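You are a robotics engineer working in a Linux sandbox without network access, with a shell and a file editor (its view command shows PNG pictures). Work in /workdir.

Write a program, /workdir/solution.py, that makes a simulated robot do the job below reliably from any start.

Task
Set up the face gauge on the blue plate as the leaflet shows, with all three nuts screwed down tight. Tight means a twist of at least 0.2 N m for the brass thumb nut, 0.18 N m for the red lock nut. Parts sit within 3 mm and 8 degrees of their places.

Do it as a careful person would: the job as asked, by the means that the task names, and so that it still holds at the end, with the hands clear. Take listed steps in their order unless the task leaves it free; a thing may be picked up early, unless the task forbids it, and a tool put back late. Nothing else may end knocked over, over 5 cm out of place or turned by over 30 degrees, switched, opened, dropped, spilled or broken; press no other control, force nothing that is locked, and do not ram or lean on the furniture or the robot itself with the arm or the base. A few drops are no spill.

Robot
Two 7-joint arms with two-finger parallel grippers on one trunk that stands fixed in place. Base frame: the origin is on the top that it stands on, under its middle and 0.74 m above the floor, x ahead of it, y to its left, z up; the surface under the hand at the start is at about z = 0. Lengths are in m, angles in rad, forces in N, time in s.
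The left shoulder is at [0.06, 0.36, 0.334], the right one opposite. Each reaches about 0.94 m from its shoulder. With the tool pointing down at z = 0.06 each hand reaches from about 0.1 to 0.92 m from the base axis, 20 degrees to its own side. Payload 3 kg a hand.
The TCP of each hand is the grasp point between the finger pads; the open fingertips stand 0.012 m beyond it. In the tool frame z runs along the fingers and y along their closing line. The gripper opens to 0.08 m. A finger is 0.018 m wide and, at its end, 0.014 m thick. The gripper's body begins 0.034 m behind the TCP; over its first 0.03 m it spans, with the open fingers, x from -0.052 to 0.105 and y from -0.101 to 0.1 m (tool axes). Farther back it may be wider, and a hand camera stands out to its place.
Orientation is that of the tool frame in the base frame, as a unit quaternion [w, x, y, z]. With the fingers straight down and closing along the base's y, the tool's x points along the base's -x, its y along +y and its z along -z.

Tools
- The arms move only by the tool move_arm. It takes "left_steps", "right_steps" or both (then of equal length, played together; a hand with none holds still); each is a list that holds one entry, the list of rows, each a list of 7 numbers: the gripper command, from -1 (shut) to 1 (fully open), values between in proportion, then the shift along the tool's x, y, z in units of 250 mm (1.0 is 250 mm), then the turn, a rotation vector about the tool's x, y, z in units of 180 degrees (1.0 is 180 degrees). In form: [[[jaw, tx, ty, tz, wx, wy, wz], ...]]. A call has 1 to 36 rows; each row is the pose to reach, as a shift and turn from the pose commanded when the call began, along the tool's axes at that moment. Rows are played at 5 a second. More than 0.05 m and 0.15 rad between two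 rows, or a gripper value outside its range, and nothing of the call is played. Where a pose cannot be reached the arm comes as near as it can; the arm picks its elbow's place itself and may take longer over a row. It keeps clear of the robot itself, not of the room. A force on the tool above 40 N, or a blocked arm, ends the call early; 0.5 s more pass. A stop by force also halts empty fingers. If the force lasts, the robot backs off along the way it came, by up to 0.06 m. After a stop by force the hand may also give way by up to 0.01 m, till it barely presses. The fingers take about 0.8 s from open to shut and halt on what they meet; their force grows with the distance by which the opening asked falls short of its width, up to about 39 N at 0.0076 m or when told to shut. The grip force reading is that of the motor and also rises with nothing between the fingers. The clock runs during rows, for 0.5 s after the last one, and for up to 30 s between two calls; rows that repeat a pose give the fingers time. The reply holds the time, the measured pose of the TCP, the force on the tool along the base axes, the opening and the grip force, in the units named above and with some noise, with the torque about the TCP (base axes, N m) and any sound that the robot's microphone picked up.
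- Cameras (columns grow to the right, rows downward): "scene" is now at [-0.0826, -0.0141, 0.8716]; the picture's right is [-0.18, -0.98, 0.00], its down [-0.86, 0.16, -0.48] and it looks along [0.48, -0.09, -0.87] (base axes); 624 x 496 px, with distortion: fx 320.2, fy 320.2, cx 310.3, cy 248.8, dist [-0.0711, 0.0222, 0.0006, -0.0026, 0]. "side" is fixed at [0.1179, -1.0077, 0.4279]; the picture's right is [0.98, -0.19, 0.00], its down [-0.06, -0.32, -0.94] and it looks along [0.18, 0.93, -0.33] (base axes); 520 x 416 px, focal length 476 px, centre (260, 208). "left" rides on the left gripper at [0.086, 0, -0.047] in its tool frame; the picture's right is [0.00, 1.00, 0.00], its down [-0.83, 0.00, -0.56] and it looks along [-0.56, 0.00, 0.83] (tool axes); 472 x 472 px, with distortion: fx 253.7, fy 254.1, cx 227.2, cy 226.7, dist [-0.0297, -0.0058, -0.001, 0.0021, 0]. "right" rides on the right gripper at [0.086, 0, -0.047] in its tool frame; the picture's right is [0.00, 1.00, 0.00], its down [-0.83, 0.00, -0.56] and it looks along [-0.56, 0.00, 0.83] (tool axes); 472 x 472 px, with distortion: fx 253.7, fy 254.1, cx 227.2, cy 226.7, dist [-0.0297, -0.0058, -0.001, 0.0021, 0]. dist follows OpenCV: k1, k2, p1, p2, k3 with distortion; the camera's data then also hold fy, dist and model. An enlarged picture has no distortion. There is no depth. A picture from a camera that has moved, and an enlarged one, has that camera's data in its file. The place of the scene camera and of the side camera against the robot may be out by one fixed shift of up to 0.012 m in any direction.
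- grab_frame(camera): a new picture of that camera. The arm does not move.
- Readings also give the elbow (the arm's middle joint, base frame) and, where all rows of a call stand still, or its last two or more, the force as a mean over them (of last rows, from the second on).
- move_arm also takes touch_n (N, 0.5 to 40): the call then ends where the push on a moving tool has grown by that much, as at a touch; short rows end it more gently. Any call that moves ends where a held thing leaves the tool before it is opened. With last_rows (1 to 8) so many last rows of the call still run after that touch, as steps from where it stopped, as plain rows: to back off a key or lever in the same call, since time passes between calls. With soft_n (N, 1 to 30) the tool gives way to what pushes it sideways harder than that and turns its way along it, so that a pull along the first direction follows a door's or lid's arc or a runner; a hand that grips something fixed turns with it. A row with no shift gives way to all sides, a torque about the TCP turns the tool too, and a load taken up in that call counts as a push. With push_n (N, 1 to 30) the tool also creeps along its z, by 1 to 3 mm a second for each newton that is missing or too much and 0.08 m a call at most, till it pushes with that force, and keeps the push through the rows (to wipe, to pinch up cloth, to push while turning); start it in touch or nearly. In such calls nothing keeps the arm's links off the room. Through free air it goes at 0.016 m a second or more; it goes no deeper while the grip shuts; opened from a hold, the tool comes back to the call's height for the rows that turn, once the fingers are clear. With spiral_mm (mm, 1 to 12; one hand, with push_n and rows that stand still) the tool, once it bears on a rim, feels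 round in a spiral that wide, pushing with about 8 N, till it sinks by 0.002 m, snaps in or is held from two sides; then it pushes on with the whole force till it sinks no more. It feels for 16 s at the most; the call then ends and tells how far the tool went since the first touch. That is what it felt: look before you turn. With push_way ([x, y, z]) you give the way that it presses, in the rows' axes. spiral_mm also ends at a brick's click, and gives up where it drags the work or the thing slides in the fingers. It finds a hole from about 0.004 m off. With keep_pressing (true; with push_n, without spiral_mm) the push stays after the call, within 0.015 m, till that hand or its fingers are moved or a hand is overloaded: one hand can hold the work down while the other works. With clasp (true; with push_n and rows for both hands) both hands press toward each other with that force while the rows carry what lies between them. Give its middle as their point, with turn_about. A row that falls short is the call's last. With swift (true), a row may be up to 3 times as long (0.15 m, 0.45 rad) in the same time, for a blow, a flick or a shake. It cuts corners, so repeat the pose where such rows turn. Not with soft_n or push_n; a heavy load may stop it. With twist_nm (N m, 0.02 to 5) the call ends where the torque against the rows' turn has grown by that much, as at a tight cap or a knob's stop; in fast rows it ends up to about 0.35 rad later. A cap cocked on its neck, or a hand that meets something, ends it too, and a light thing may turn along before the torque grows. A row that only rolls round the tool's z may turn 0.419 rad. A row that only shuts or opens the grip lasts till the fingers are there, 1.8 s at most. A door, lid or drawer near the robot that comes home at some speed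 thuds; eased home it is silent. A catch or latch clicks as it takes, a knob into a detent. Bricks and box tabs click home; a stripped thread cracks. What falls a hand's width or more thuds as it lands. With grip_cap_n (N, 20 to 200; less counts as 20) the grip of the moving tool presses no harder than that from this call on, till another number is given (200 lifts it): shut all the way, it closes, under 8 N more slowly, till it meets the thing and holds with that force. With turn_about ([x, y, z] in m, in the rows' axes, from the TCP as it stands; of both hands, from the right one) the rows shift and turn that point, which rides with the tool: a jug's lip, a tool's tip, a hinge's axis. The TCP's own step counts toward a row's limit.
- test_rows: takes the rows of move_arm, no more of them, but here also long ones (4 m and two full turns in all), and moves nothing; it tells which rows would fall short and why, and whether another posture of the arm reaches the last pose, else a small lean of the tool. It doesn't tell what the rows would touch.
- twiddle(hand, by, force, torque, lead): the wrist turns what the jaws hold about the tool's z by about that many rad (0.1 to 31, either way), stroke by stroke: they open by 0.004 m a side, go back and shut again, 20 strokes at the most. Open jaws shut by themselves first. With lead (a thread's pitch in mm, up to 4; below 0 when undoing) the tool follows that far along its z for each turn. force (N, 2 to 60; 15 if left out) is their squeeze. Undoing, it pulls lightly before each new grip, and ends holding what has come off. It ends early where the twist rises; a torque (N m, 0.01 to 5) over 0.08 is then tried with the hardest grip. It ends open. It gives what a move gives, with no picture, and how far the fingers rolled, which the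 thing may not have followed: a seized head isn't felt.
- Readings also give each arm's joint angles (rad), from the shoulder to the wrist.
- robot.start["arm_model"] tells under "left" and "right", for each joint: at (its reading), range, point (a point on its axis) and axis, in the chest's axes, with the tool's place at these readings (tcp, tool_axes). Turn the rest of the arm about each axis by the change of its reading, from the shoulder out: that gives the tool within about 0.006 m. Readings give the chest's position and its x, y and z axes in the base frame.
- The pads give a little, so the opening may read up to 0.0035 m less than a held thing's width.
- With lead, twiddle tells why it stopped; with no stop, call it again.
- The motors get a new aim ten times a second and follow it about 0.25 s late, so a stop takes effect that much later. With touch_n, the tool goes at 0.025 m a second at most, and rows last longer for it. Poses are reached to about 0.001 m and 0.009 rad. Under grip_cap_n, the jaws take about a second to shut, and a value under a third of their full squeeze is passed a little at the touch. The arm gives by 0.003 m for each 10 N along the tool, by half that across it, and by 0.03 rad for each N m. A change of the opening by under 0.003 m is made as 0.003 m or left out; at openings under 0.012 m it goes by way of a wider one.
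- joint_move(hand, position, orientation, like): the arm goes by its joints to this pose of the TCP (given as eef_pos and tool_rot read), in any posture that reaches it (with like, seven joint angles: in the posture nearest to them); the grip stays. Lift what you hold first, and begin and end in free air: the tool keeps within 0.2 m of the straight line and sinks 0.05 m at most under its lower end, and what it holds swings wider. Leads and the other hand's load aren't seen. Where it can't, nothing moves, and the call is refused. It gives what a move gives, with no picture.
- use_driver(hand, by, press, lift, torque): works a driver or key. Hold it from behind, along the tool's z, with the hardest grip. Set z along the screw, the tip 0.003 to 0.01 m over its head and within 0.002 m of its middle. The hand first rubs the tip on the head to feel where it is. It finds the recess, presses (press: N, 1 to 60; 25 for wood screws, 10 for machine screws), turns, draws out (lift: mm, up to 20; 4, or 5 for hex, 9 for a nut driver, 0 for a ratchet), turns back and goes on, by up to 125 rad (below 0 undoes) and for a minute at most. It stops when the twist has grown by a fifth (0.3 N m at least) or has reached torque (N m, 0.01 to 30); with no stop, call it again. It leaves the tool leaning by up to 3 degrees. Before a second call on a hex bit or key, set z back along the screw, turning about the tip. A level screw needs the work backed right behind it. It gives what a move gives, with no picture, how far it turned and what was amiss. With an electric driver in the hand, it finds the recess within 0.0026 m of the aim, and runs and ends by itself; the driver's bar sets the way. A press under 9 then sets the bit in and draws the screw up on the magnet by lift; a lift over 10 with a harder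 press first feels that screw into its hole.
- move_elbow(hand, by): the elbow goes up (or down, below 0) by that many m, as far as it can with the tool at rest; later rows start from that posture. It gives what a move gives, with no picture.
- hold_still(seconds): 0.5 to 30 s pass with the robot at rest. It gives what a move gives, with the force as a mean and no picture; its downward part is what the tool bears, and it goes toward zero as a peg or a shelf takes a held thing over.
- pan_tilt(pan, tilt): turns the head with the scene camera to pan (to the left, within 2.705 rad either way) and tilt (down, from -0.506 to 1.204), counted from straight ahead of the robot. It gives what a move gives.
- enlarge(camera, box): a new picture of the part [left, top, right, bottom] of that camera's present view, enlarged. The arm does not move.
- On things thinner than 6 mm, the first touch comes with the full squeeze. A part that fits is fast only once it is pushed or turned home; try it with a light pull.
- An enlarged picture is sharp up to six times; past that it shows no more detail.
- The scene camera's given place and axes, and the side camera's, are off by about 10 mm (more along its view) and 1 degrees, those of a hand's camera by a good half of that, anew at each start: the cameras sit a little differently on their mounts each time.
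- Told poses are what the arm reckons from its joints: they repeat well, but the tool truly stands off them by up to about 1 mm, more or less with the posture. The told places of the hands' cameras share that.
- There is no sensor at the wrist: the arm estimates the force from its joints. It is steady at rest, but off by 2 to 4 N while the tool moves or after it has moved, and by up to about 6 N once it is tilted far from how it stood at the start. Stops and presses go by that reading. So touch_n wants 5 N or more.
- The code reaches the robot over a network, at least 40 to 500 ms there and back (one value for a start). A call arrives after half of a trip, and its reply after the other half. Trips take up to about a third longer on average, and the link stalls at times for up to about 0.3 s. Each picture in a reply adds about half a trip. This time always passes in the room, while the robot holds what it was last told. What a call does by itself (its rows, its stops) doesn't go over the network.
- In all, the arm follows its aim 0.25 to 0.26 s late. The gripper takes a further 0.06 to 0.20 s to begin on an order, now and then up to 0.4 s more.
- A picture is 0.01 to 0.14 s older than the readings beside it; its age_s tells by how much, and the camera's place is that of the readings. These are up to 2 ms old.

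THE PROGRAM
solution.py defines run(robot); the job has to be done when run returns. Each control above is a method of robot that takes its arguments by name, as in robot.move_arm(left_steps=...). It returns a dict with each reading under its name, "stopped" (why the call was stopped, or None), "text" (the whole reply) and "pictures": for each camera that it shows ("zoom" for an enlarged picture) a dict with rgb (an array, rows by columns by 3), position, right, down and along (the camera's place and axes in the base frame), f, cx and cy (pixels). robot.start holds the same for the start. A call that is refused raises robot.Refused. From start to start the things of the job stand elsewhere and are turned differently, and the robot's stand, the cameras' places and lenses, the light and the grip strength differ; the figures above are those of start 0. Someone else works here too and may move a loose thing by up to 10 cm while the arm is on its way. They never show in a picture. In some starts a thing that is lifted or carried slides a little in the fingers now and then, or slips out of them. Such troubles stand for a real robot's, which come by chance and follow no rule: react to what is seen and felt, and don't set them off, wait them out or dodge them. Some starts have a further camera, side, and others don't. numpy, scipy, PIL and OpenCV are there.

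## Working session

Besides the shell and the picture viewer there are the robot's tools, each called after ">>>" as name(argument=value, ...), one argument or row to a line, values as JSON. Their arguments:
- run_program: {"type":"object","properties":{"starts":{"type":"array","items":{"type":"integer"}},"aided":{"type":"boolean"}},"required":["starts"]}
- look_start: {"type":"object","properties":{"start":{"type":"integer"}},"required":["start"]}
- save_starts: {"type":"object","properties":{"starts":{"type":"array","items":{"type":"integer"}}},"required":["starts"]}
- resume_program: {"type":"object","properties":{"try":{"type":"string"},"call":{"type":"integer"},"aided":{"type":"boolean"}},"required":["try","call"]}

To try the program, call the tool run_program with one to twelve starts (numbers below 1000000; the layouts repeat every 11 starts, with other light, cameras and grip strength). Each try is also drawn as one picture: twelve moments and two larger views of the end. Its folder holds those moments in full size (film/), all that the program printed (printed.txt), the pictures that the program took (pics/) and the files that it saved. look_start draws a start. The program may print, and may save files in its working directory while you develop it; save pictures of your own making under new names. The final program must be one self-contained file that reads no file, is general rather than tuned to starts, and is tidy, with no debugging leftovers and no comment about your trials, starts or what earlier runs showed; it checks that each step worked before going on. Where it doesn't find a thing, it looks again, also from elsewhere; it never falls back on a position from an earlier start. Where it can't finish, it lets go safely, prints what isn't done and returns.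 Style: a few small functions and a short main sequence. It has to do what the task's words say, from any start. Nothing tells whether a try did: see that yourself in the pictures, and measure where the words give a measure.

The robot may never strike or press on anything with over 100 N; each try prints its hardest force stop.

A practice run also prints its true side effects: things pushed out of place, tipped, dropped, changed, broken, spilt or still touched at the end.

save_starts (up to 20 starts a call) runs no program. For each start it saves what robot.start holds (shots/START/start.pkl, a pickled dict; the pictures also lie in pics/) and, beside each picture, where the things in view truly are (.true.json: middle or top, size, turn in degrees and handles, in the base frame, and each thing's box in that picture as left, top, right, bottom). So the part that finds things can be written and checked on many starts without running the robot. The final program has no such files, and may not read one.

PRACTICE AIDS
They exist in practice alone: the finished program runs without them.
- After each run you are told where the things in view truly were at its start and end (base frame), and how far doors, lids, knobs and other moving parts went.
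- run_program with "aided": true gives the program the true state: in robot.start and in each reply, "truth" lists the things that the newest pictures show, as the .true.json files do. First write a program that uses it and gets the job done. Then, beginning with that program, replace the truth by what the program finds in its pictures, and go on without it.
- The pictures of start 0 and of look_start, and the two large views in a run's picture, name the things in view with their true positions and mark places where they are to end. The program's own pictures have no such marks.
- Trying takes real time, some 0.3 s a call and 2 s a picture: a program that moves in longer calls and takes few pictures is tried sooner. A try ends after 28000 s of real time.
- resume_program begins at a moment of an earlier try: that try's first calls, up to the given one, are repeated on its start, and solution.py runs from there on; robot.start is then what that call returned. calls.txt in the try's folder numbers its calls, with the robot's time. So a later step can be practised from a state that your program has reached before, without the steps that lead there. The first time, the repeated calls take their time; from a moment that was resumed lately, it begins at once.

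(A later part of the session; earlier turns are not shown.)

```bash
cd /workdir && cat src/40_arms.py src/50_world.py
```

```text
# ---------------------------------------------------------------- kinematics

# The right arm in modified Denavit-Hartenberg form (a, d, sign of the twist); the left is its mirror image.
LINKS = ((0, 0.333, 0), (0, 0, -1), (0, 0.316, 1), (0.0825, 0, 1), (-0.0825, 0.384, -1), (0, 0, 1), (0.088, 0, 1))
JOINT_SIGN = np.array([1, 1, 1, -1, 1, -1, 1])
JOINT_ZERO = np.array([0, 0, 0, 0, 0, math.pi, math.pi / 4])
FLANGE_TO_TOOL = shift(z=0.207) @ turn(135 * DEG * Z)
# Balls that cover the links: link, centre in its frame, radius.
BALLS = np.array([
    (0, 0, 0, -.19, .06), (0, 0, 0, -.13, .06), (0, 0, -.03, -.07, .06), (0, 0, -.06, 0, .06),
    (1, 0, 0, .06, .06), (1, 0, 0, 0, .06), (1, 0, -.07, .03, .06), (1, 0, -.13, 0, .06), (1, 0, -.19, 0, .06),
    (2, 0, 0, -.06, .06), (2, .04, .02, -.03, .06), (2, .0825, .055, 0, .058),
    (3, 0, 0, .055, .058), (3, 0, 0, 0, .058), (3, -.04, .04, .02, .058), (3, -.0825, .1, 0, .058),
    (4, 0, 0, -.22, .058), (4, 0, .05, -.18, .045), (4, 0, .08, -.13, .035), (4, 0, .085, -.07, .035),
    (4, 0, .075, 0, .055), (5, 0, 0, 0, .052), (5, .045, 0, 0, .05), (5, .088, .035, 0, .047),
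    (5, .088, -.01, 0, .05), (6, 0, 0, .07, .048)])
BALL_LINK, BALL_RADIUS = BALLS[:, 0].astype(int), BALLS[:, 4]
# Balls that cover a hand, for keeping the two arms apart: centre in the tool frame, radius.
HAND_BALLS = np.array([(0, y, z, r) for y in (-.07, -.025, .025, .07) for z, r in ((-.06, .036), (-.105, .042))]
                      + [(.09, 0, -.056, .022), (.055, 0, -.08, .02), (-.04, 0, -.06, .028), (0, 0, -.008, .022)])


def link_frames(joints):
    """Frames of the seven links and the tool, on the foot of a right arm, for rows of joint readings."""
    angles = np.atleast_2d(joints) * JOINT_SIGN + JOINT_ZERO
    frames, T = [], np.eye(4)
    for theta, (a, d, twist) in zip(angles.T, LINKS):
        spin = np.tile(np.eye(4), (len(theta), 1, 1))
        spin[:, :3, :3] = spins(theta)
        T = T @ (shift(x=a) @ turn(twist * math.pi / 2 * X) @ shift(z=d)) @ spin
        frames.append(T)
    return np.stack(frames + [T @ FLANGE_TO_TOOL], 1)


def spins(angles):
    c, s, zero = np.cos(angles), np.sin(angles), np.zeros_like(angles)
    return np.stack([c, -s, zero, s, c, zero, zero, zero, zero + 1], -1).reshape(-1, 3, 3)


def solve_joints(T):
    """Joint readings (rows) that put the tool of a right arm at T, over the range of the last joint."""
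    quarter = turn(math.pi / 2 * X)[:3, :3]
    flange, q7 = T @ inverse(FLANGE_TO_TOOL), np.linspace(-2.8, 2.8, 113)
    R6 = flange[:3, :3] @ spins(-q7) @ quarter.T
    v = np.einsum("nji,nj->ni", R6, 0.333 * Z - flange[:3, 3] + 0.088 * R6[:, :, 0])
    upper, fore = math.hypot(0.316, 0.0825), math.hypot(0.384, 0.0825)
    with np.errstate(invalid="ignore"):
        q4 = np.arccos((upper ** 2 + fore ** 2 - (v * v).sum(1)) / (2 * upper * fore))
        q4 += math.atan2(0.316, 0.0825) + math.atan2(0.384, 0.0825) - 2 * math.pi
        side = np.sign(0.0825 - 0.0825 * np.cos(q4) - 0.316 * np.sin(q4))
        span = np.arccos((0.0825 * np.sin(q4) - 0.316 * np.cos(q4) - 0.384) / np.hypot(v[:, 0], v[:, 1]))
    rows = []
    for bend in (1, -1):
        q6 = (np.arctan2(v[:, 0], v[:, 1]) + bend * span) % (2 * math.pi)
        q5 = np.arctan2(side * v[:, 2], side * (v[:, 0] * np.cos(q6) - v[:, 1] * np.sin(q6)))
        R3 = R6 @ spins(-q6) @ quarter.T @ spins(-q5) @ quarter @ spins(-q4) @ quarter.T
        for lean in (1, -1):
            rows.append(np.c_[np.arctan2(lean * R3[:, 1, 2], lean * R3[:, 0, 2]), lean * np.arccos(R3[:, 2, 2].clip(-1, 1)),
                              np.arctan2(lean * R3[:, 2, 1], -lean * R3[:, 2, 0]), q4, q5, q6, q7])
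    rows = np.vstack(rows)
    return (rows[np.isfinite(rows).all(1)] - JOINT_ZERO) * JOINT_SIGN


def box_distance(points, boxes):
    """The least distance from any of the points to each box; zero or less inside."""
    if not len(points):
        return np.ones(len(boxes))
    points, boxes = points.astype(np.float32).T[:, None], boxes.astype(np.float32).T[..., None]
    beyond = np.maximum(boxes[:, 0] - points, points - boxes[:, 1])
    outside = np.square(np.maximum(beyond, 0)).sum(0)
    return (np.sqrt(outside) + np.minimum(beyond.max(0), 0)).min(1)


def box_corners(boxes):
    return np.array([list(itertools.product(*box.T)) for box in boxes])


# ---------------------------------------------------------------- the arms

DOWN = turn(math.pi * Y)
LENS_AXIS = unit(np.array([-0.562, 0, 0.827]))
LENS = pose((0.0857, 0, -0.0473), np.c_[Y, np.cross(LENS_AXIS, Y), LENS_AXIS])
WIDE_OPEN, SHUT = 0.08, 0.0
PARKED = np.array([-1.15, -0.35, 0, 2.2, 0, 1.29, -0.4])


class Arm:
    """One arm with its hand and camera: what it can reach, and its plain moves."""

    def __init__(self, robot, name):
        self.robot, self.name = robot, name
        model = robot.start["arm_model"][name]
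        self.side = 1 if name == "left" else -1
        self.mirror = np.diag([1, -self.side, 1, 1])
        self.foot = shift(*np.add(robot.start["chest position"], model["point"][0]) - 0.333 * Z)
        self.limits = np.array(model["range"])
        self.mount, self.load, self.span, self.jaws = np.eye(4), None, 0.0, WIDE_OPEN
        self.read(robot.start)

    def read(self, reply):
        w, *xyz = reply[f"{self.name}_tool_rot"]
        self.tool = pose(reply[f"{self.name}_eef_pos"], Rotation.from_quat([*xyz, w]).as_matrix())
        self.joints = np.array(reply[f"{self.name}_joint angles"])
        self.width = reply[f"{self.name}_width"]
        self.force = np.array(reply[f"{self.name}_contact_force"])
        self.reply = reply
        if self.load and not self.span - 4.2 * MM < self.width < self.span + 2.5 * MM:
            thing, self.load = self.load, None
            raise Lost(thing, self.tool[:3, 3], f"the {thing.kind.name} is not in the fingers")
        return reply

    def frames(self, joints):
        return self.foot @ self.mirror @ link_frames(joints) @ self.mirror

    def balls(self, joints):
        """Centres of the balls that cover the links and the hand, for rows of joint readings."""
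        frames = self.frames(joints)
        local = np.c_[np.vstack([BALLS[:, 1:4] @ self.mirror[:3, :3], HAND_BALLS[:, :3]]), np.ones(len(ALL_RADII))]
        return np.einsum("nbij,bj->nbi", frames[:, ALL_LINKS, :3], local)

    def slack(self, joints):
        """How far each joint is from the ends of its range."""
        return np.minimum(joints - self.limits[:, 0], self.limits[:, 1] - joints)

    def postures(self, T):
        joints = solve_joints(self.mirror @ inverse(self.foot) @ T @ self.mirror)
        return joints[self.slack(joints).min(1) > 0.02]

    def strain(self, joints):
        """How awkward postures are: near the ends of the joints, or with the elbow and forearm rolled."""
        cramped = np.square(np.maximum(0.35 - self.slack(joints), 0)).sum(-1)
        return 20 * cramped + np.square(joints) @ [0.05, 0, 0.3, 0, 0.3, 0, 0]

    def follow(self, joints, T):
        """The posture at T that the arm comes to from a posture close by, or None."""
        options = self.postures(T)
        steps = np.linalg.norm(options - joints, axis=1)
        return options[steps.argmin()] if len(options) and steps.min() < 0.9 else None

    def rows(self, targets, jaws=None, pace=0.03, hold=1):
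        """Rows of move_arm that take the tool through the targets in straight lines."""
        grip = float(np.clip((self.jaws if jaws is None else jaws) / 0.04 - 1, -1, 1))
        rows, last = [], np.zeros(6)
        for T in targets:
            goal = change(np.eye(4), inverse(self.tool) @ T)
            count = max(1, math.ceil(max(np.linalg.norm((goal - last)[:3]) / pace, np.linalg.norm((goal - last)[3:]) / 0.12)))
            rows += [last + (goal - last) * (i + 1) / count for i in range(count)]
            last = goal
        return [[grip, *(row[:3] / 0.25).tolist(), *(row[3:] / math.pi).tolist()] for row in rows + [last] * hold]

    def play(self, rows, **options):
        return self.read(self.robot.move_arm(**{f"{self.name}_steps": [rows]}, **options))

    def move(self, *targets, pace=0.03, hold=1, **options):
        """Moves in straight lines; tells whether the arm got through unstopped."""
        return not self.play(self.rows(targets, pace=pace, hold=hold), **options)["stopped"]

    def can_move(self, *targets):
        return "every row" in self.robot.test_rows(**{f"{self.name}_steps": [self.rows(targets, hold=0)]})["text"]

    def slide(self, step, **options):
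        """Shifts the tool without any turn, which the joints follow more finely."""
        return self.move(pose(step) @ self.tool, **options)

    def settle(self, T, point=(0, 0, 0)):
        """Shifts the tool till a point of its frame is where the pose T would have it."""
        for _ in range(4):
            miss = apply(T, point) - apply(self.tool, point)
            if np.linalg.norm(miss) < 0.35 * MM:
                return
            self.slide(0.8 * miss)

    def set_jaws(self, opening, **options):
        self.jaws = opening
        self.play(self.rows([self.tool]), **options)

    def jump(self, joints):
        """Goes by the joints to a posture; tells whether the robot took the order and got there."""
        T = self.frames(joints)[0, -1]
        *xyz, w = Rotation.from_matrix(T[:3, :3]).as_quat().tolist()
        try:
            self.read(self.robot.joint_move(hand=self.name, position=T[:3, 3].tolist(), orientation=[w, *xyz],
                                            like=joints.tolist()))
        except self.robot.Refused as refusal:
            log(self.name, "refused", refusal)  # DEBUG
            return False
        if gap(self.tool, T)[0] > 0.003 or self.reply["stopped"] or np.abs(self.joints - joints).max() > 0.15: log(self.name, "jump short", self.reply["stopped"], (change(T, self.tool) / [MM, MM, MM, DEG, DEG, DEG]).round(1), joints.round(2), self.joints.round(2), brief(self.reply))  # DEBUG
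        return gap(self.tool, T)[0] < 0.01

    def look(self, points, border=0.01):
        """An enlarged picture of these points by the hand's camera."""
        self.read(self.robot.hold_still(seconds=0.5))
        lens = {**self.robot.start["pictures"][self.name], **camera_data(self.tool @ LENS)}
        box = frame_box(View(self.name, lens, self.mount), points, border)
        picture = self.robot.enlarge(camera=self.name, box=box)["pictures"]["zoom"]
        # The camera's axes are told with more digits than the tool's, so the tool's turn is taken from them.
        self.tool[:3, :3] = View(self.name, picture, self.mount).told[:3, :3] @ LENS[:3, :3].T
        view = View(self.name, {**picture, **camera_data(self.tool @ LENS)}, self.mount)
        view.tool, view.covers = self.tool.copy(), [(fingers(round(self.width, 4)), self.tool.copy())]
        record(view)  # DEBUG
        return view


ALL_LINKS = np.r_[BALL_LINK, np.full(len(HAND_BALLS), 7)]
ALL_RADII = np.r_[BALL_RADIUS, HAND_BALLS[:, 3]]


@functools.lru_cache(maxsize=64)
def hand_corners(opening):
    return box_corners(hand_boxes(opening + 4 * MM)).reshape(-1, 3)


@functools.lru_cache(maxsize=64)
def fingers(opening):
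    """The two fingers as a shape that hides things from the hand's camera."""
    grown = hand_boxes(opening)[:6] + np.array([[-0.5, 0, -0.5], [0.5, 0, 0.5]]) * MM
    return Shape(list(box_corners(grown)), step=0.02, spacing=0.02)


def camera_data(T):
    return dict(position=T[:3, 3], right=T[:3, 0], down=T[:3, 1], along=T[:3, 2])


def frame_box(view, points, border):
    """The box of a whole picture that shows these points with a border round them."""
    points = np.reshape(points, (-1, 3))
    pixels = view.project(points)
    low, high = pixels.min(0), pixels.max(0)
    share = np.clip(((high - low + 2 * border * view.scale(points.mean(0))) / view.size).max(), 1 / 6, 1)
    corner = np.clip((low + high - share * view.size) / 2, 0, (1 - share) * view.size)
    return [int(edge) for edge in np.r_[corner, corner + share * view.size]]


# ---------------------------------------------------------------- keeping clear

class Obstacles:
    """The table, a cloud of points on everything that stands on it, and the balls of the other arm."""

    def __init__(self, things, other=None):
        self.points = np.vstack([apply(T, GUARDED.get(shape, shape).cloud) for shape, T in things])
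        self.tree = cKDTree(self.points)
        self.other = other

    def hand_gaps(self, T, boxes):
        """How near each box of a hand at T comes to the table or to a point."""
        near = self.points[self.tree.query_ball_point(apply(T, (0.01, 0, -0.06)), 0.165, return_sorted=False)]
        lowest = T[2, 3] + np.minimum(boxes[:, 0] * T[2, :3], boxes[:, 1] * T[2, :3]).sum(1)
        near = apply(inverse(T), near)
        near = near[near[:, 2] < boxes[:, 1, 2].max() + 0.03]
        return np.minimum(box_distance(near, boxes), np.where(np.arange(len(boxes)) < 2, lowest + 1.5 * MM, lowest))

    def arm_gaps(self, arm, joints, hands=True):
        """How near the arm comes to anything, the other arm and itself too, for rows of postures."""
        balls = arm.balls(joints)
        outer = (ALL_LINKS >= 2) & (ALL_LINKS < 7)
        reach = np.minimum(self.tree.query(balls[:, outer], distance_upper_bound=0.15)[0], balls[:, outer, 2])
        gaps = [(reach - ALL_RADII[outer]).min(1),
                ball_gaps(balls[:, ALL_LINKS >= 5], ALL_RADII[ALL_LINKS >= 5], balls[:, ALL_LINKS < 2], ALL_RADII[ALL_LINKS < 2])]
        if self.other is not None:
            mine = np.ones(len(ALL_LINKS), bool) if hands else ALL_LINKS < 7
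            gaps.append(ball_gaps(balls[:, mine], ALL_RADII[mine], self.other[None], ALL_RADII))
            gaps.append(ball_gaps(balls, ALL_RADII, self.other[None, ALL_LINKS < 7], ALL_RADII[ALL_LINKS < 7]))
        return np.min(gaps, 0)

    def path_clear(self, arm, start, end, margin=0.03):
        """Whether arm, hand and load keep clear on the straight way between two postures."""
        count = int(np.abs(end - start).max() / 0.06) + 3
        shares = np.linspace(0, 1, count)
        joints = start + np.outer(shares, end - start)
        tools = arm.frames(joints)[:, -1]
        line = tools[0, :3, 3] + np.outer(shares, tools[-1, :3, 3] - tools[0, :3, 3])
        if np.linalg.norm(tools[:, :3, 3] - line, axis=1).max() > 0.19 or tools[:, 2, 3].min() < line[:, 2].min() - 0.04:
            return False
        # Close to its two ends the way may be as narrow as the ends themselves.
        needed = np.minimum(margin, 0.002 + 0.08 * np.abs(end - start).max() * np.minimum(shares, 1 - shares))
        if (self.arm_gaps(arm, joints) < np.minimum(needed, 0.015)).any():
            return False
        boxes = hand_boxes(max(arm.width, arm.jaws))
        if arm.load:
            corners = apply(arm.load.in_hand, arm.load.shape.corners)
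            boxes = np.vstack([boxes, [[corners.min(0), corners.max(0)]]])
        order = np.argsort(np.abs(shares - 0.5))[:-2]
        return all(self.hand_gaps(tools[i], boxes).min() > needed[i] for i in order)

    def posture(self, arm, *poses, hands=True, near=None):
        """Cost and first posture of the easiest clear way through tool poses that follow each other closely."""
        options = arm.postures(poses[-1])
        if not len(options):
            return None
        gaps = self.arm_gaps(arm, options, hands)
        costs = arm.strain(options) + 400 * np.square(np.maximum(0.06 - gaps, 0))
        if near is not None:
            costs += 0.1 * np.square(options - near).sum(1)
        for i in [i for i in np.argsort(costs) if gaps[i] > 0.005][:24:4]:
            joints = options[i]
            for T in poses[-2::-1]:
                joints = arm.follow(joints, T)
                if joints is None or self.arm_gaps(arm, joints, hands)[0] < 0.005:
                    break
            else:
                return costs[i], joints
        return None


def ball_gaps(centres, radii, others, other_radii):
    return (np.linalg.norm(centres[:, :, None] - others[:, None], axis=-1) - radii[:, None] - other_radii).min((1, 2)) - GUARD


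def waypoints(arm, obstacles, goal):
    """Postures that may help on the way to a goal: above its two ends, and out in the open."""
    points = []
    for joints, lift in itertools.product((arm.joints, goal), (0.05, 0.12, 0.22)):
        T = arm.frames(joints)[0, -1]
        found = obstacles.posture(arm, shift(z=lift) @ T, near=joints)
        points += [found[1]] if found else []
    for share, lift in itertools.product((0.35, 0.65), (0.08, 0.2)):
        joints = arm.joints + share * (goal - arm.joints)
        found = obstacles.posture(arm, shift(z=lift) @ arm.frames(joints)[0, -1], near=joints)
        points += [found[1]] if found else []
    for x, y, yaw in itertools.product((0.3, 0.42), (0.1, 0.4), (0, 100 * DEG)):
        found = obstacles.posture(arm, shift(x, arm.side * y, 0.36) @ turn(-arm.side * yaw * Z) @ DOWN)
        points += [found[1]] if found else []
    return points


def route(arm, obstacles, goal, barred=()):
    """The shortest clear chain of postures from where the arm is to the goal, or None."""
    if not barred and obstacles.path_clear(arm, arm.joints, goal):
        return [goal]
    nodes = [arm.joints, *waypoints(arm, obstacles, goal), goal]
    lengths = np.linalg.norm(np.array(nodes)[:, None] - nodes, axis=-1) + 0.5
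    lengths[0, [any(np.allclose(node, posture) for posture in barred) for node in nodes]] = np.inf
    passed = set()
    while True:
        total, before = dijkstra(lengths, indices=0, return_predecessors=True)
        if not np.isfinite(total[-1]):
            return None
        chain = [len(nodes) - 1]
        while chain[0]:
            chain.insert(0, before[chain[0]])
        for leg in zip(chain, chain[1:]):
            if leg not in passed and not obstacles.path_clear(arm, nodes[leg[0]], nodes[leg[1]]):
                lengths[leg] = lengths[leg[::-1]] = np.inf
                break
            passed.add(leg)
        else:
            return [nodes[i] for i in chain[1:]]


def travel(arm, obstacles, goal):
    """Takes the arm through free air to a posture; tells whether it got there."""
    barred = []
    for _ in range(4):
        chain = route(arm, obstacles, goal, barred)
        if chain is None:
            log(arm.name, "no route")  # DEBUG
            return False
        for joints in chain:
            if not arm.jump(joints):
                barred.append(joints)
                break
            barred = []
        else:
            return True
    return False
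```

```bash
cd /workdir && cat src/55_grips.py src/60_bench.py
```

```text
# ---------------------------------------------------------------- grips

Grip = collections.namedtuple("Grip", "tool width cost")
# Where a kind may be pinched, in mm: a frame whose y is the closing line, the width there, the x and z ranges
# of the faces that the pads meet, and the x and z values at which the pads may be set on them.
ACROSS, FLATWISE = np.eye(4), turn(math.pi / 2 * X)
PINCHES = {
    "button": [(ACROSS, 12.06, (0, 0), (0, 11.2), [0], [-5, 6, 8, 10]), (ACROSS, 7.9, (0, 0), (-10.7, 0), [0], [-9.5, -5.5])],
    "pilot": [(ACROSS, 24.46, (0, 0), (0, 31.4), [0], [1, 8, 16, 22, 28])],
    "ring": [(ACROSS, 52.1, (0, 0), (0.7, 14.5), [0], [6.5, 9])],
    "sleeve": [(ACROSS, 18.04, (0, 0), (0, 27.4), [0], [3, 10, 16, 19, 23])],
    "brass nut": [(ACROSS, 26.2, (0, 0), (4.7, 14.2), [0], [6, 9, 10, 12])],
    "red nut": [(ACROSS, 25.2, (0, 0), (4.7, 14.2), [0], [6, 9, 10, 12])],
    "clamp": [(ACROSS, 21.7, (-28.8, 14.3), (0, 11), [-20, -8, 4, 12], [5, 6, 9]),
              (shift(z=5.5 * MM) @ FLATWISE, 11, (-28.8, 14.3), (-10.8, 10.8), [-22, 6], [0]),
              (shift(x=1.05 * MM) @ turn(math.pi / 2 * Z), 59.7, (-5.9, 5.9), (0, 4.3), [0], [6])],
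    "column": [(ACROSS, 19.6, (-9.8, 9.8), (0, 58.2), [0], [10, 29, 48, 52])],
    "dial": [(pose(DIAL_HEAD) @ turn(math.pi / 2 * Z), 15.75, (-14, 14), (-14, 14), [-6, 0, 6], [0, 6]),
             (ACROSS, 23.4, (-67, 13.9), (0, 13.9), [-35, -22, -10], [4, 7])]}


@functools.cache
def grips(kind):
    """The ways to hold a kind, as tool poses in its frame, with a cost that is low for a firm hold."""
    found = []
    for frame, width, xs, zs, at_x, at_z in PINCHES[kind.name]:
        face = apply(frame, block(np.linspace(*xs, 1 + 20 * (xs[0] < xs[1])), [0], np.linspace(*zs, 41)))
        depths = (7.5, 2) if kind.name in ("pilot", "sleeve", "dial") else (7.5,)
        flips = (0, math.pi) if kind.order == 1 else (0,)
        for x, z, pitch, flip, aside, depth in itertools.product(at_x, at_z, range(-165, 181, 15), flips, (0, -4, 4), depths):
            G = frame @ shift(x * MM, 0, z * MM) @ turn(pitch * DEG * Y) @ DOWN @ turn(flip * Z) @ shift(aside * MM, 0, -depth * MM)
            held = apply(inverse(G), face)
            held = held[(np.abs(held[:, 0]) < 8.5 * MM) & (np.abs(held[:, 2] - 2.5 * MM) < 9 * MM)]
            spread = math.sqrt(held.var(0).sum()) if len(held) else 0
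            if spread > 0.9 * MM and box_distance(apply(inverse(G), kind.shape.cloud), hand_boxes((width + 7) * MM)[2:]).min() > 3 * MM:
                if box_distance(apply(inverse(G), kind.shape.cloud), hand_boxes((width + 0.6) * MM)[:2]).min() > 0:
                    lever = np.linalg.norm(apply(G, held.mean(0)) - kind.shape.middle)
                    found.append(Grip(G, width * MM, 4 * MM / spread + (held[:, 0].mean() / (4 * MM)) ** 2 + (lever / 0.03) ** 2))
    return sorted(found, key=lambda grip: grip.cost)


def symmetries(kind):
    return np.array([turn(2 * math.pi * i / kind.order * Z) for i in range(kind.order)])


Hold = collections.namedtuple("Hold", "cost arm grip tool joints play")
LOOK_BACK, LIFT, TWIDDLE_PLAY = 0.08, 0.07, 12 * MM


class Station:
    """A place where a part is to be taken or left, in any of some poses, and the holds that work there."""

    def __init__(self, bench, thing, poses, depth=0.0, taking=False, turning=False, without=()):
        self.thing, self.poses, self.depth, self.taking, self.turning = thing, np.array(poses), depth, taking, turning
        self.covers = bench.solids(thing, *without)
        self.obstacles = {arm: Obstacles(self.covers, bench.other(arm).balls(PARKED)[0]) for arm in bench.arms}
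        self.barred, self.reaches, self.fits = bench.barred, {}, {}

    def way(self, T, empty):
        """Tool poses on the way to or from T, the farthest first: along the fingers when empty, else straight up."""
        if empty:
            return [T @ shift(z=-back) for back in (LOOK_BACK, 0.05, 0.03, 0.015, 0)]
        return [shift(z=up) @ T for up in np.linspace(self.depth + LIFT, 0, 6)]

    def tilts(self, grip):
        """For each pose, the cost of the tool's lean; infinite where the hand would be in the table."""
        tools = self.poses @ grip.tool
        lowest = (tools[:, 2, :3] @ hand_corners(grip.width).T).min(1) + tools[:, 2, 3]
        leans, off_axis = np.arccos(np.clip(-tools[:, 2, 2], -1, 1)), np.square(grip.tool[:2, 3] / (2.5 * MM)).sum()
        return np.where((lowest > 0.6 * MM) & (leans < (0.1 if self.turning else 1.6)), np.square(leans / 0.5) + self.turning * off_axis, np.inf)

    def squeeze(self, T, width):
        """The cost of the narrow gaps round a hand at T and on its way, and how much wider the jaws may open."""
        key = (T.tobytes(), width)
        if key not in self.fits:
            options = [(self.narrowness(T, width, TWIDDLE_PLAY if self.turning else 8 * MM), 8 * MM)]
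            if options[0][0] > 1 and not self.turning:
                options.append((self.narrowness(T, width, 4.5 * MM) + 1, 4.5 * MM))
            self.fits[key] = min(options)
        return self.fits[key]

    def narrowness(self, T, width, play):
        boxes = hand_boxes(width + play)
        boxes[0, 0, 1], boxes[1, 1, 1] = width / 2, -width / 2
        wanted, least = (np.where(np.arange(len(boxes)) < 2, *pair) * MM for pair in ((3, 9), (0.8, 2)))
        poses = self.way(T, self.taking)[::-1] + (self.way(T, not self.taking)[:-1] if T[2, 2] > -0.99 else [])
        poses += [T @ turn(a * DEG * Z) for a in range(15, 360, 15) if self.turning]
        gaps, obstacles = wanted, next(iter(self.obstacles.values()))
        for place in poses:
            gaps = np.minimum(gaps, obstacles.hand_gaps(place, boxes))
            if (gaps < least).any():
                return np.inf
        shortfall = np.square(1 - gaps / wanted)
        return 4 * shortfall[:2].max() + 6 * shortfall[2:].max()

    def reach(self, arm, T):
        """Cost and first posture of an arm's way to T, or None; poses that are much the same share one answer."""
        key = (arm, tuple((T[:3, 3] / 0.015).round()), tuple((T[:3, :3] / 0.05).round().ravel()))
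        if key not in self.reaches:
            way = self.way(T, self.taking)
            found = self.obstacles[arm].posture(arm, way[0], way[2], T)
            if found:
                cost, joints = found
                cost += 0.04 * np.square(joints - arm.joints).sum() + self.turning * joints[6] ** 2
                cost += 1.5 * sum(arm is hold.arm and gap(T, hold.tool)[0] < 0.05 for hold in self.barred)
                if self.taking:
                    points = apply(self.thing.pose, self.thing.shape.cloud[::5])
                    cost += 4 * (1 - unhidden(points, (way[0] @ LENS)[:3, 3], self.covers).mean())
                found = cost, joints
            self.reaches[key] = found
        return self.reaches[key]

    def hold(self, arm, grip, limit=np.inf):
        """The best hold with this arm and grip, or None if none costs less than the limit."""
        best, tilts = None, self.tilts(grip)
        for i in np.argsort(tilts):
            if tilts[i] >= limit:
                break
            T = self.poses[i] @ grip.tool
            if any(arm is hold.arm and np.less(gap(T, hold.tool), (0.01, 0.35)).all() for hold in self.barred):
                continue
            narrow, play = self.squeeze(T, grip.width)
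            found = self.reach(arm, T) if tilts[i] + narrow < limit else None
            if found and tilts[i] + narrow + found[0] < limit:
                limit = tilts[i] + narrow + found[0]
                best = Hold(limit, arm, grip, T, found[1], play)
        return best


# ---------------------------------------------------------------- choosing holds

# A search ends once no grip that is left could be better than the best so far by more than this.
GOOD_ENOUGH, TOO_COSTLY = 3.0, 40.0


def ranked(kind, *stations):
    """The grips that the table allows at all these stations, each with the least that it can cost, the best first."""
    options = [(grip.cost + sum(station.tilts(grip).min() for station in stations), grip) for grip in grips(kind)]
    return sorted((option for option in options if option[0] < TOO_COSTLY), key=lambda option: option[0])


def one_handed(arms, kind, *stations, limit=TOO_COSTLY):
    """Cost and first hold of the best grip that works at each of the stations in turn, or None."""
    best = None
    for least, grip in ranked(kind, *stations):
        if least + GOOD_ENOUGH > limit:
            break
        for arm in arms:
            cost, holds = least, []
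            for station in stations:
                cost -= station.tilts(grip).min()
                holds.append(station.hold(arm, grip, limit - cost))
                if holds[-1] is None:
                    break
                cost += holds[-1].cost
            else:
                limit, best = cost, (cost, holds[0])
    return best


@functools.lru_cache(maxsize=64)
def hand_frame(width):
    """Points on the edges of a hand that closes on that width, and its boxes drawn out along its way back."""
    boxes = hand_boxes(width + 5 * MM)
    boxes[0, 0, 1], boxes[1, 1, 1] = width / 2, -width / 2
    points = [along(a, b, 4 * MM if i < 6 else 0.01) for i, corners in enumerate(box_corners(boxes))
              for a, b in itertools.combinations(corners, 2) if (a != b).sum() == 1]
    corners = box_corners(boxes).reshape(-1, 3)
    boxes[:, 0, 2] -= LOOK_BACK
    return np.vstack([corners] + points), boxes


def crowding(first, second):
    """The cost of how close two hands come that hold the same part, on their ways in and out."""
    shortfall = 0.0
    for one, other in ((first, second), (second, first)):
        points, boxes = apply(inverse(other.tool) @ one.tool, hand_frame(one.width)[0]), hand_frame(other.width)[1]
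        if box_distance(points[:16], boxes[:2]).min() < 0.9 * MM:
            return np.inf
        gaps = box_distance(points, boxes)
        if gaps[:6].min() < 0.9 * MM or gaps[6:].min() < 4 * MM:
            return np.inf
        shortfall = max(shortfall, 1 - gaps[:6].min() / (3 * MM), 1 - gaps[6:].min() / (15 * MM))
    return 5 * shortfall ** 2


def takeovers(kind, grip):
    """A grip as it may be set on the part from each of its like sides."""
    return [grip._replace(tool=S @ grip.tool) for S in symmetries(kind)[::max(1, kind.order // 4)]]


def two_handed(bench, kind, gives, holds_for, target, limit=TOO_COSTLY):
    """Cost, first hold and second grip of the best way to the target with a hand-over, or None.

    gives are ranked grips for the first hand; holds_for gives the holds that one of them allows."""
    takes, best = ranked(kind, target), None
    first, second = functools.cache(lambda i: holds_for(gives[i][1])), functools.cache(lambda arm, j: target.hold(arm, takes[j][1]))
    sums = np.add.outer([least for least, _ in gives], [least for least, _ in takes])
    for i, j in zip(*np.unravel_index(np.argsort(sums, None)[:30000], sums.shape)):
        if sums[i, j] + 2 * GOOD_ENOUGH > limit:
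            break
        give = gives[i][1]
        options = [(crowding(give, take), take) for take in takeovers(kind, takes[j][1]) if give.tool[:3, 2] @ take.tool[:3, 2] < 0.3]
        crowded, take = min(options, key=lambda option: option[0], default=(np.inf, None))
        for hold in first(i) if sums[i, j] + crowded + GOOD_ENOUGH < limit else ():
            leave = second(bench.other(hold.arm), j)
            if leave and give.cost + hold.cost + crowded + take.cost + leave.cost < limit:
                limit = give.cost + hold.cost + crowded + take.cost + leave.cost
                best = limit, hold, take
    return best


def meetings(bench, giver, give, take):
    """Where two hands can meet over the bench: (cost, the part's pose, the giver's posture), the best first."""
    taker, found = bench.other(giver), []
    room = Obstacles(bench.solids())
    across = swing(give.tool[:3, 2] - take.tool[:3, 2], -giver.side * Y)
    for roll, yaw, slope in itertools.product(range(0, 360, 30), (0, -35, 35), (0, -35, 35)):
        R = turn(yaw * DEG * Z) @ turn(slope * DEG * X) @ turn(roll * DEG * Y) @ across
        if max((R @ grip.tool)[2, 2] for grip in (give, take)) > 0.3:
            continue
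        for place in ((0.3, 0, 0.22), (0.38, 0, 0.32)):
            T = pose(place) @ R @ pose(-give.tool[:3, 3])
            ways = [(arm, [T @ grip.tool @ shift(z=-LOOK_BACK), T @ grip.tool]) for arm, grip in ((giver, give), (taker, take))]
            postures = [room.posture(arm, *way[::-1] if arm is giver else way) for arm, way in ways]
            if all(postures) and min(room.hand_gaps(tool, hand_boxes(0.04)).min() for _, way in ways for tool in way) > 0.025:
                found.append((postures[0][0] + postures[1][0] + 10 * place[2], T, postures[0][1]))
    return sorted(found, key=lambda meeting: meeting[0])


# ---------------------------------------------------------------- the bench

class Thing:
    """One thing on the bench or in a hand."""

    def __init__(self, kind, T):
        self.kind, self.shape, self.pose = kind, kind.shape, T
        self.in_hand, self.seated, self.examined = None, False, False

    def middle(self):
        return apply(self.pose, self.shape.middle)

    def corners(self):
        return apply(self.pose, self.shape.corners)


# Until the bench has been seen, all the room that its things could take is kept clear.
UNSEEN_PARTS = Shape([block((150, 560), (-230, 560), (100, 110)), block((150, 560), (-560, -230), (100, 110))], step=0.05, spacing=0.02)
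UNSEEN_LEAFLET = Shape([np.vstack([block((490, 800), (-480, 480), (0,)), block((600, 800), (-480, 480), (262,))])], step=0.05, spacing=0.02)


class Bench:
    """What is known of the bench, and the two arms that work at it."""

    def __init__(self, robot):
        self.robot, self.arms = robot, [Arm(robot, name) for name in ("left", "right")]
        self.fixtures = {MAST: [np.eye(4)], FOOT: [arm.foot for arm in self.arms], UNSEEN_PARTS: [np.eye(4)], UNSEEN_LEAFLET: [np.eye(4)]}
        self.things, self.plate, self.head_mount = [], None, np.eye(4)
        self.ghosts, self.barred, self.lost_near = [], [], None

    def other(self, arm):
        return self.arms[arm is self.arms[0]]

    def holder(self):
        return next((arm for arm in self.arms if arm.load), None)

    def solids(self, *without):
        """Everything that stands on the table, as (shape, pose) pairs."""
        return ([(shape, T) for shape, places in self.fixtures.items() for T in places]
                + [(thing.shape, thing.pose) for thing in self.things if thing.in_hand is None and thing not in without])

    def loose(self, kind=None):
        return [thing for thing in self.things if not thing.seated and thing.in_hand is None and kind in (None, thing.kind)]

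    def missing(self, kind):
        return COUNTS.get(kind.name, 1) - sum(thing.kind is kind for thing in self.things)

    def obstacles(self, arm):
        other = self.other(arm)
        return Obstacles(self.solids(), other.balls(other.joints)[0])

    def go(self, arm, joints):
        if not travel(arm, self.obstacles(arm), joints):
            raise Trouble(f"the {arm.name} arm found no way")

    def park(self, arm):
        if np.abs(arm.joints - PARKED).max() > 0.3:
            self.go(arm, PARKED)

    def bring(self, arm, joints):
        """Takes one arm to a posture with the other out of its way."""
        self.park(self.other(arm))
        self.go(arm, joints)


def bench_picture(bench):
    """The whole bench as the head sees it past the parked arms, put together from six enlarged pictures."""
    robot, zoom = bench.robot, 4
    for arm in bench.arms:
        bench.park(arm)
    plain = robot.grab_frame(camera="scene")["pictures"]["scene"]
    view = View("scene", plain, bench.head_mount)
    corners = view.project(BENCH * [1, 1.04, 1] - 0.02 * X)
    low, high = np.maximum(corners.min(0), 0), np.minimum(corners.max(0), view.size)
    tile = np.ceil(1.12 * ((high - low) / [3, 2] / view.size).max() * view.size)
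    size, centre = (zoom * (high - low)).astype(int), zoom * (view.centre - low)
    total = np.zeros((size[1], size[0], 4), np.float32)
    for share in itertools.product((0, 0.5, 1), (0, 1)):
        corner = np.floor(low + np.maximum(high - low - tile, 0) * share)
        piece = robot.enlarge(camera="scene", box=[int(edge) for edge in np.r_[corner, corner + tile]])["pictures"]["zoom"]
        rgb, gain = np.asarray(piece["rgb"]), zoom * view.f / piece["f"]
        fade = np.outer(*(np.minimum(np.arange(count), np.arange(count)[::-1]) + 0.1 for count in rgb.shape[:2]))[..., None]
        warp = np.c_[gain * np.eye(2), centre - gain * np.array([piece["cx"], piece["cy"]])]
        total += cv2.warpAffine(np.dstack([rgb * fade, fade]).astype(np.float32), warp, size)
    rgb = (total[..., :3] / (total[..., 3:] + 1e-6)).round().astype(np.uint8)
    view = View("scene", {**plain, "rgb": rgb, "f": zoom * view.f, "cx": centre[0], "cy": centre[1]}, bench.head_mount)
    record(view)  # DEBUG
    return view


def vantages(bench, arms, target, distance, yaws, tilts):
    """(cost, arm, posture) for the clear places from which a hand's camera looks at a point, the best first."""
    ring = target + np.vstack([circle(30, 0, sides=8), circle(70, 0, sides=12)])
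    solids, found = bench.solids(), []
    for arm in arms:
        room = Obstacles(solids, bench.other(arm).balls(PARKED)[0])
        for yaw, tilt in itertools.product(yaws, tilts):
            R = turn(-arm.side * yaw * Z) @ DOWN @ turn(tilt * Y)
            T = pose(target - apply(R @ LENS, distance * Z)) @ R
            posture = room.posture(arm, T, near=arm.joints) if room.hand_gaps(T, hand_boxes(WIDE_OPEN)).min() > 0.015 else None
            if posture:
                found.append((posture[0] + 10 * (1 - unhidden(ring, (T @ LENS)[:3, 3], solids).mean()), arm, posture[1]))
    return sorted(found, key=lambda option: option[0])


def take_vantage(bench, *where):
    """Takes an arm to one of the vantages; gives that arm, or None."""
    for _, arm, joints in vantages(bench, *where)[:3]:
        bench.park(bench.other(arm))
        if travel(arm, bench.obstacles(arm), joints):
            return arm
    return None


def calibrate(bench, plate):
    """Finds the true mounts of the hands' cameras and the plate's pose, from three sides of the plate with each hand."""
    sightings = []
    for arm, (yaws, tilts) in itertools.product(bench.arms, (((0, 0.3, -0.3), [0]), ((0.2, 0.6, -0.2), [0.55]), ((2.8, 2.5, 2.2), [0, 0.2]))):
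        if take_vantage(bench, [arm], apply(plate, PLATE.middle * [1, 1, 0]), 0.26, yaws, tilts):
            view = arm.look(apply(plate, PLATE.corners), border=0.012 if sightings else 0.035)
            score, seen = sight_plate(view, plate) if sightings else (0, None)
            seen = seen if score > 0.45 else find_plate(view)
            if seen is not None:
                sightings.append((view, seen))
                plate = shift(*seen[:2, 3], PLATE_TOP) @ turn(heading(seen) * Z)
    if any(sum(view.camera == arm.name for view, _ in sightings) < 2 for arm in bench.arms):
        raise Trouble("the hands' cameras could not be set up on the plate")
    bench.plate, mounts = solve_mounts(sightings, plate)
    for arm in bench.arms:
        arm.mount = mounts[arm.name]


def collect(bench, finder, passes):
    """Adds the things that are missing and show in the finder's picture, the surest first."""
    for least, kinds in itertools.product(passes, LOOKALIKES):
        column = KINDS["column"]
        for rack in bench.loose(KINDS["rack"]) if column in kinds and bench.missing(column) else ():
            T = finder.fitted(COLUMN, rack.pose @ IN_RACK, RESTING)
            if support([finder.view], COLUMN, T, finder.known) > 0.4:
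                bench.things.append(Thing(column, T))
                finder.account_for(COLUMN, T)
        wanted = {kind: bench.missing(kind) for kind in kinds if bench.missing(kind)}
        bench.things += [Thing(kind, T) for kind, T in finder.find(wanted, least)]


def survey(bench, view, passes):
    """Forgets the loose things that a picture should show and does not, then looks in it for all that is missing."""
    balls = [ball for arm in bench.arms if arm.name != view.camera for ball in zip(arm.balls(arm.joints)[0], ALL_RADII)]
    eye, loose = view.pose[:3, 3], sorted(bench.loose(), key=lambda thing: -thing.shape.radius)
    shown = [thing for thing in loose if view.inside(view.project(thing.corners()), 10).all()
             and unhidden(thing.corners(), eye, bench.solids(thing) + view.covers).mean() > 0.6]
    finder = Finder(view, bench.solids(*shown), balls + [(ghost, 6 * MM) for ghost in bench.ghosts if view.camera == "scene"])
    for thing in shown:
        score, T = finder.best(thing.kind, thing.pose)
        log("check", thing.kind.name, score, gap(T, thing.pose)[0])  # DEBUG
        if score > 0.45:
            thing.pose = T if gap(T, thing.pose)[0] > 2 * MM else thing.pose
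            finder.account_for(thing.shape, T)
        else:
            bench.things.remove(thing)
    collect(bench, finder, passes)


def search(bench, kinds, near):
    """Looks over the bench with the hands' cameras, from near a point outward, till nothing of these kinds is missing."""
    points = [np.array([x, y, 0.02]) for x in (0.12, 0.3, 0.48) for y in (-0.4, -0.2, 0, 0.2, 0.4) if x > 0.2 or abs(y) < 0.3]
    points += [np.array([0, y, 0.02]) for y in (-0.15, 0.15)]
    for point in sorted(points, key=lambda point: np.linalg.norm(point - near)):
        if not any(bench.missing(kind) for kind in kinds):
            return
        arm = take_vantage(bench, bench.arms, point, 0.27, np.arange(8) * math.pi / 4, (0, 0.5, -0.25))
        if arm:
            survey(bench, arm.look(point, border=0.13), [0.52])


def get_bearings(bench):
    """Finds the plate, sets up the cameras on it, and finds everything else."""
    for arm in bench.arms:
        arm.move(shift(z=max(0, 0.42 - arm.tool[2, 3])) @ arm.tool, pace=0.04)
    bench.robot.pan_tilt(pan=0.0, tilt=1.15)
    for _ in range(3):
        view = bench_picture(bench)
        seen = find_plate(view)
        if seen is not None:
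            break
    else:
        raise Trouble("the blue plate was not found")
    calibrate(bench, shift(*seen[:2, 3], PLATE_TOP) @ turn(heading(seen) * Z))
    view.pose = bench.plate @ inverse(seen) @ view.pose
    bench.head_mount, bench.fixtures[PLATE] = inverse(view.told) @ view.pose, [bench.plate]
    del bench.fixtures[UNSEEN_PARTS]
    leaflet = find_leaflet(view)
    if leaflet is not None:
        del bench.fixtures[UNSEEN_LEAFLET]
        bench.fixtures[LEAFLET] = [leaflet]
    survey(bench, view, (0.6, 0.38))
    search(bench, KINDS.values(), 0.1 * X)
```

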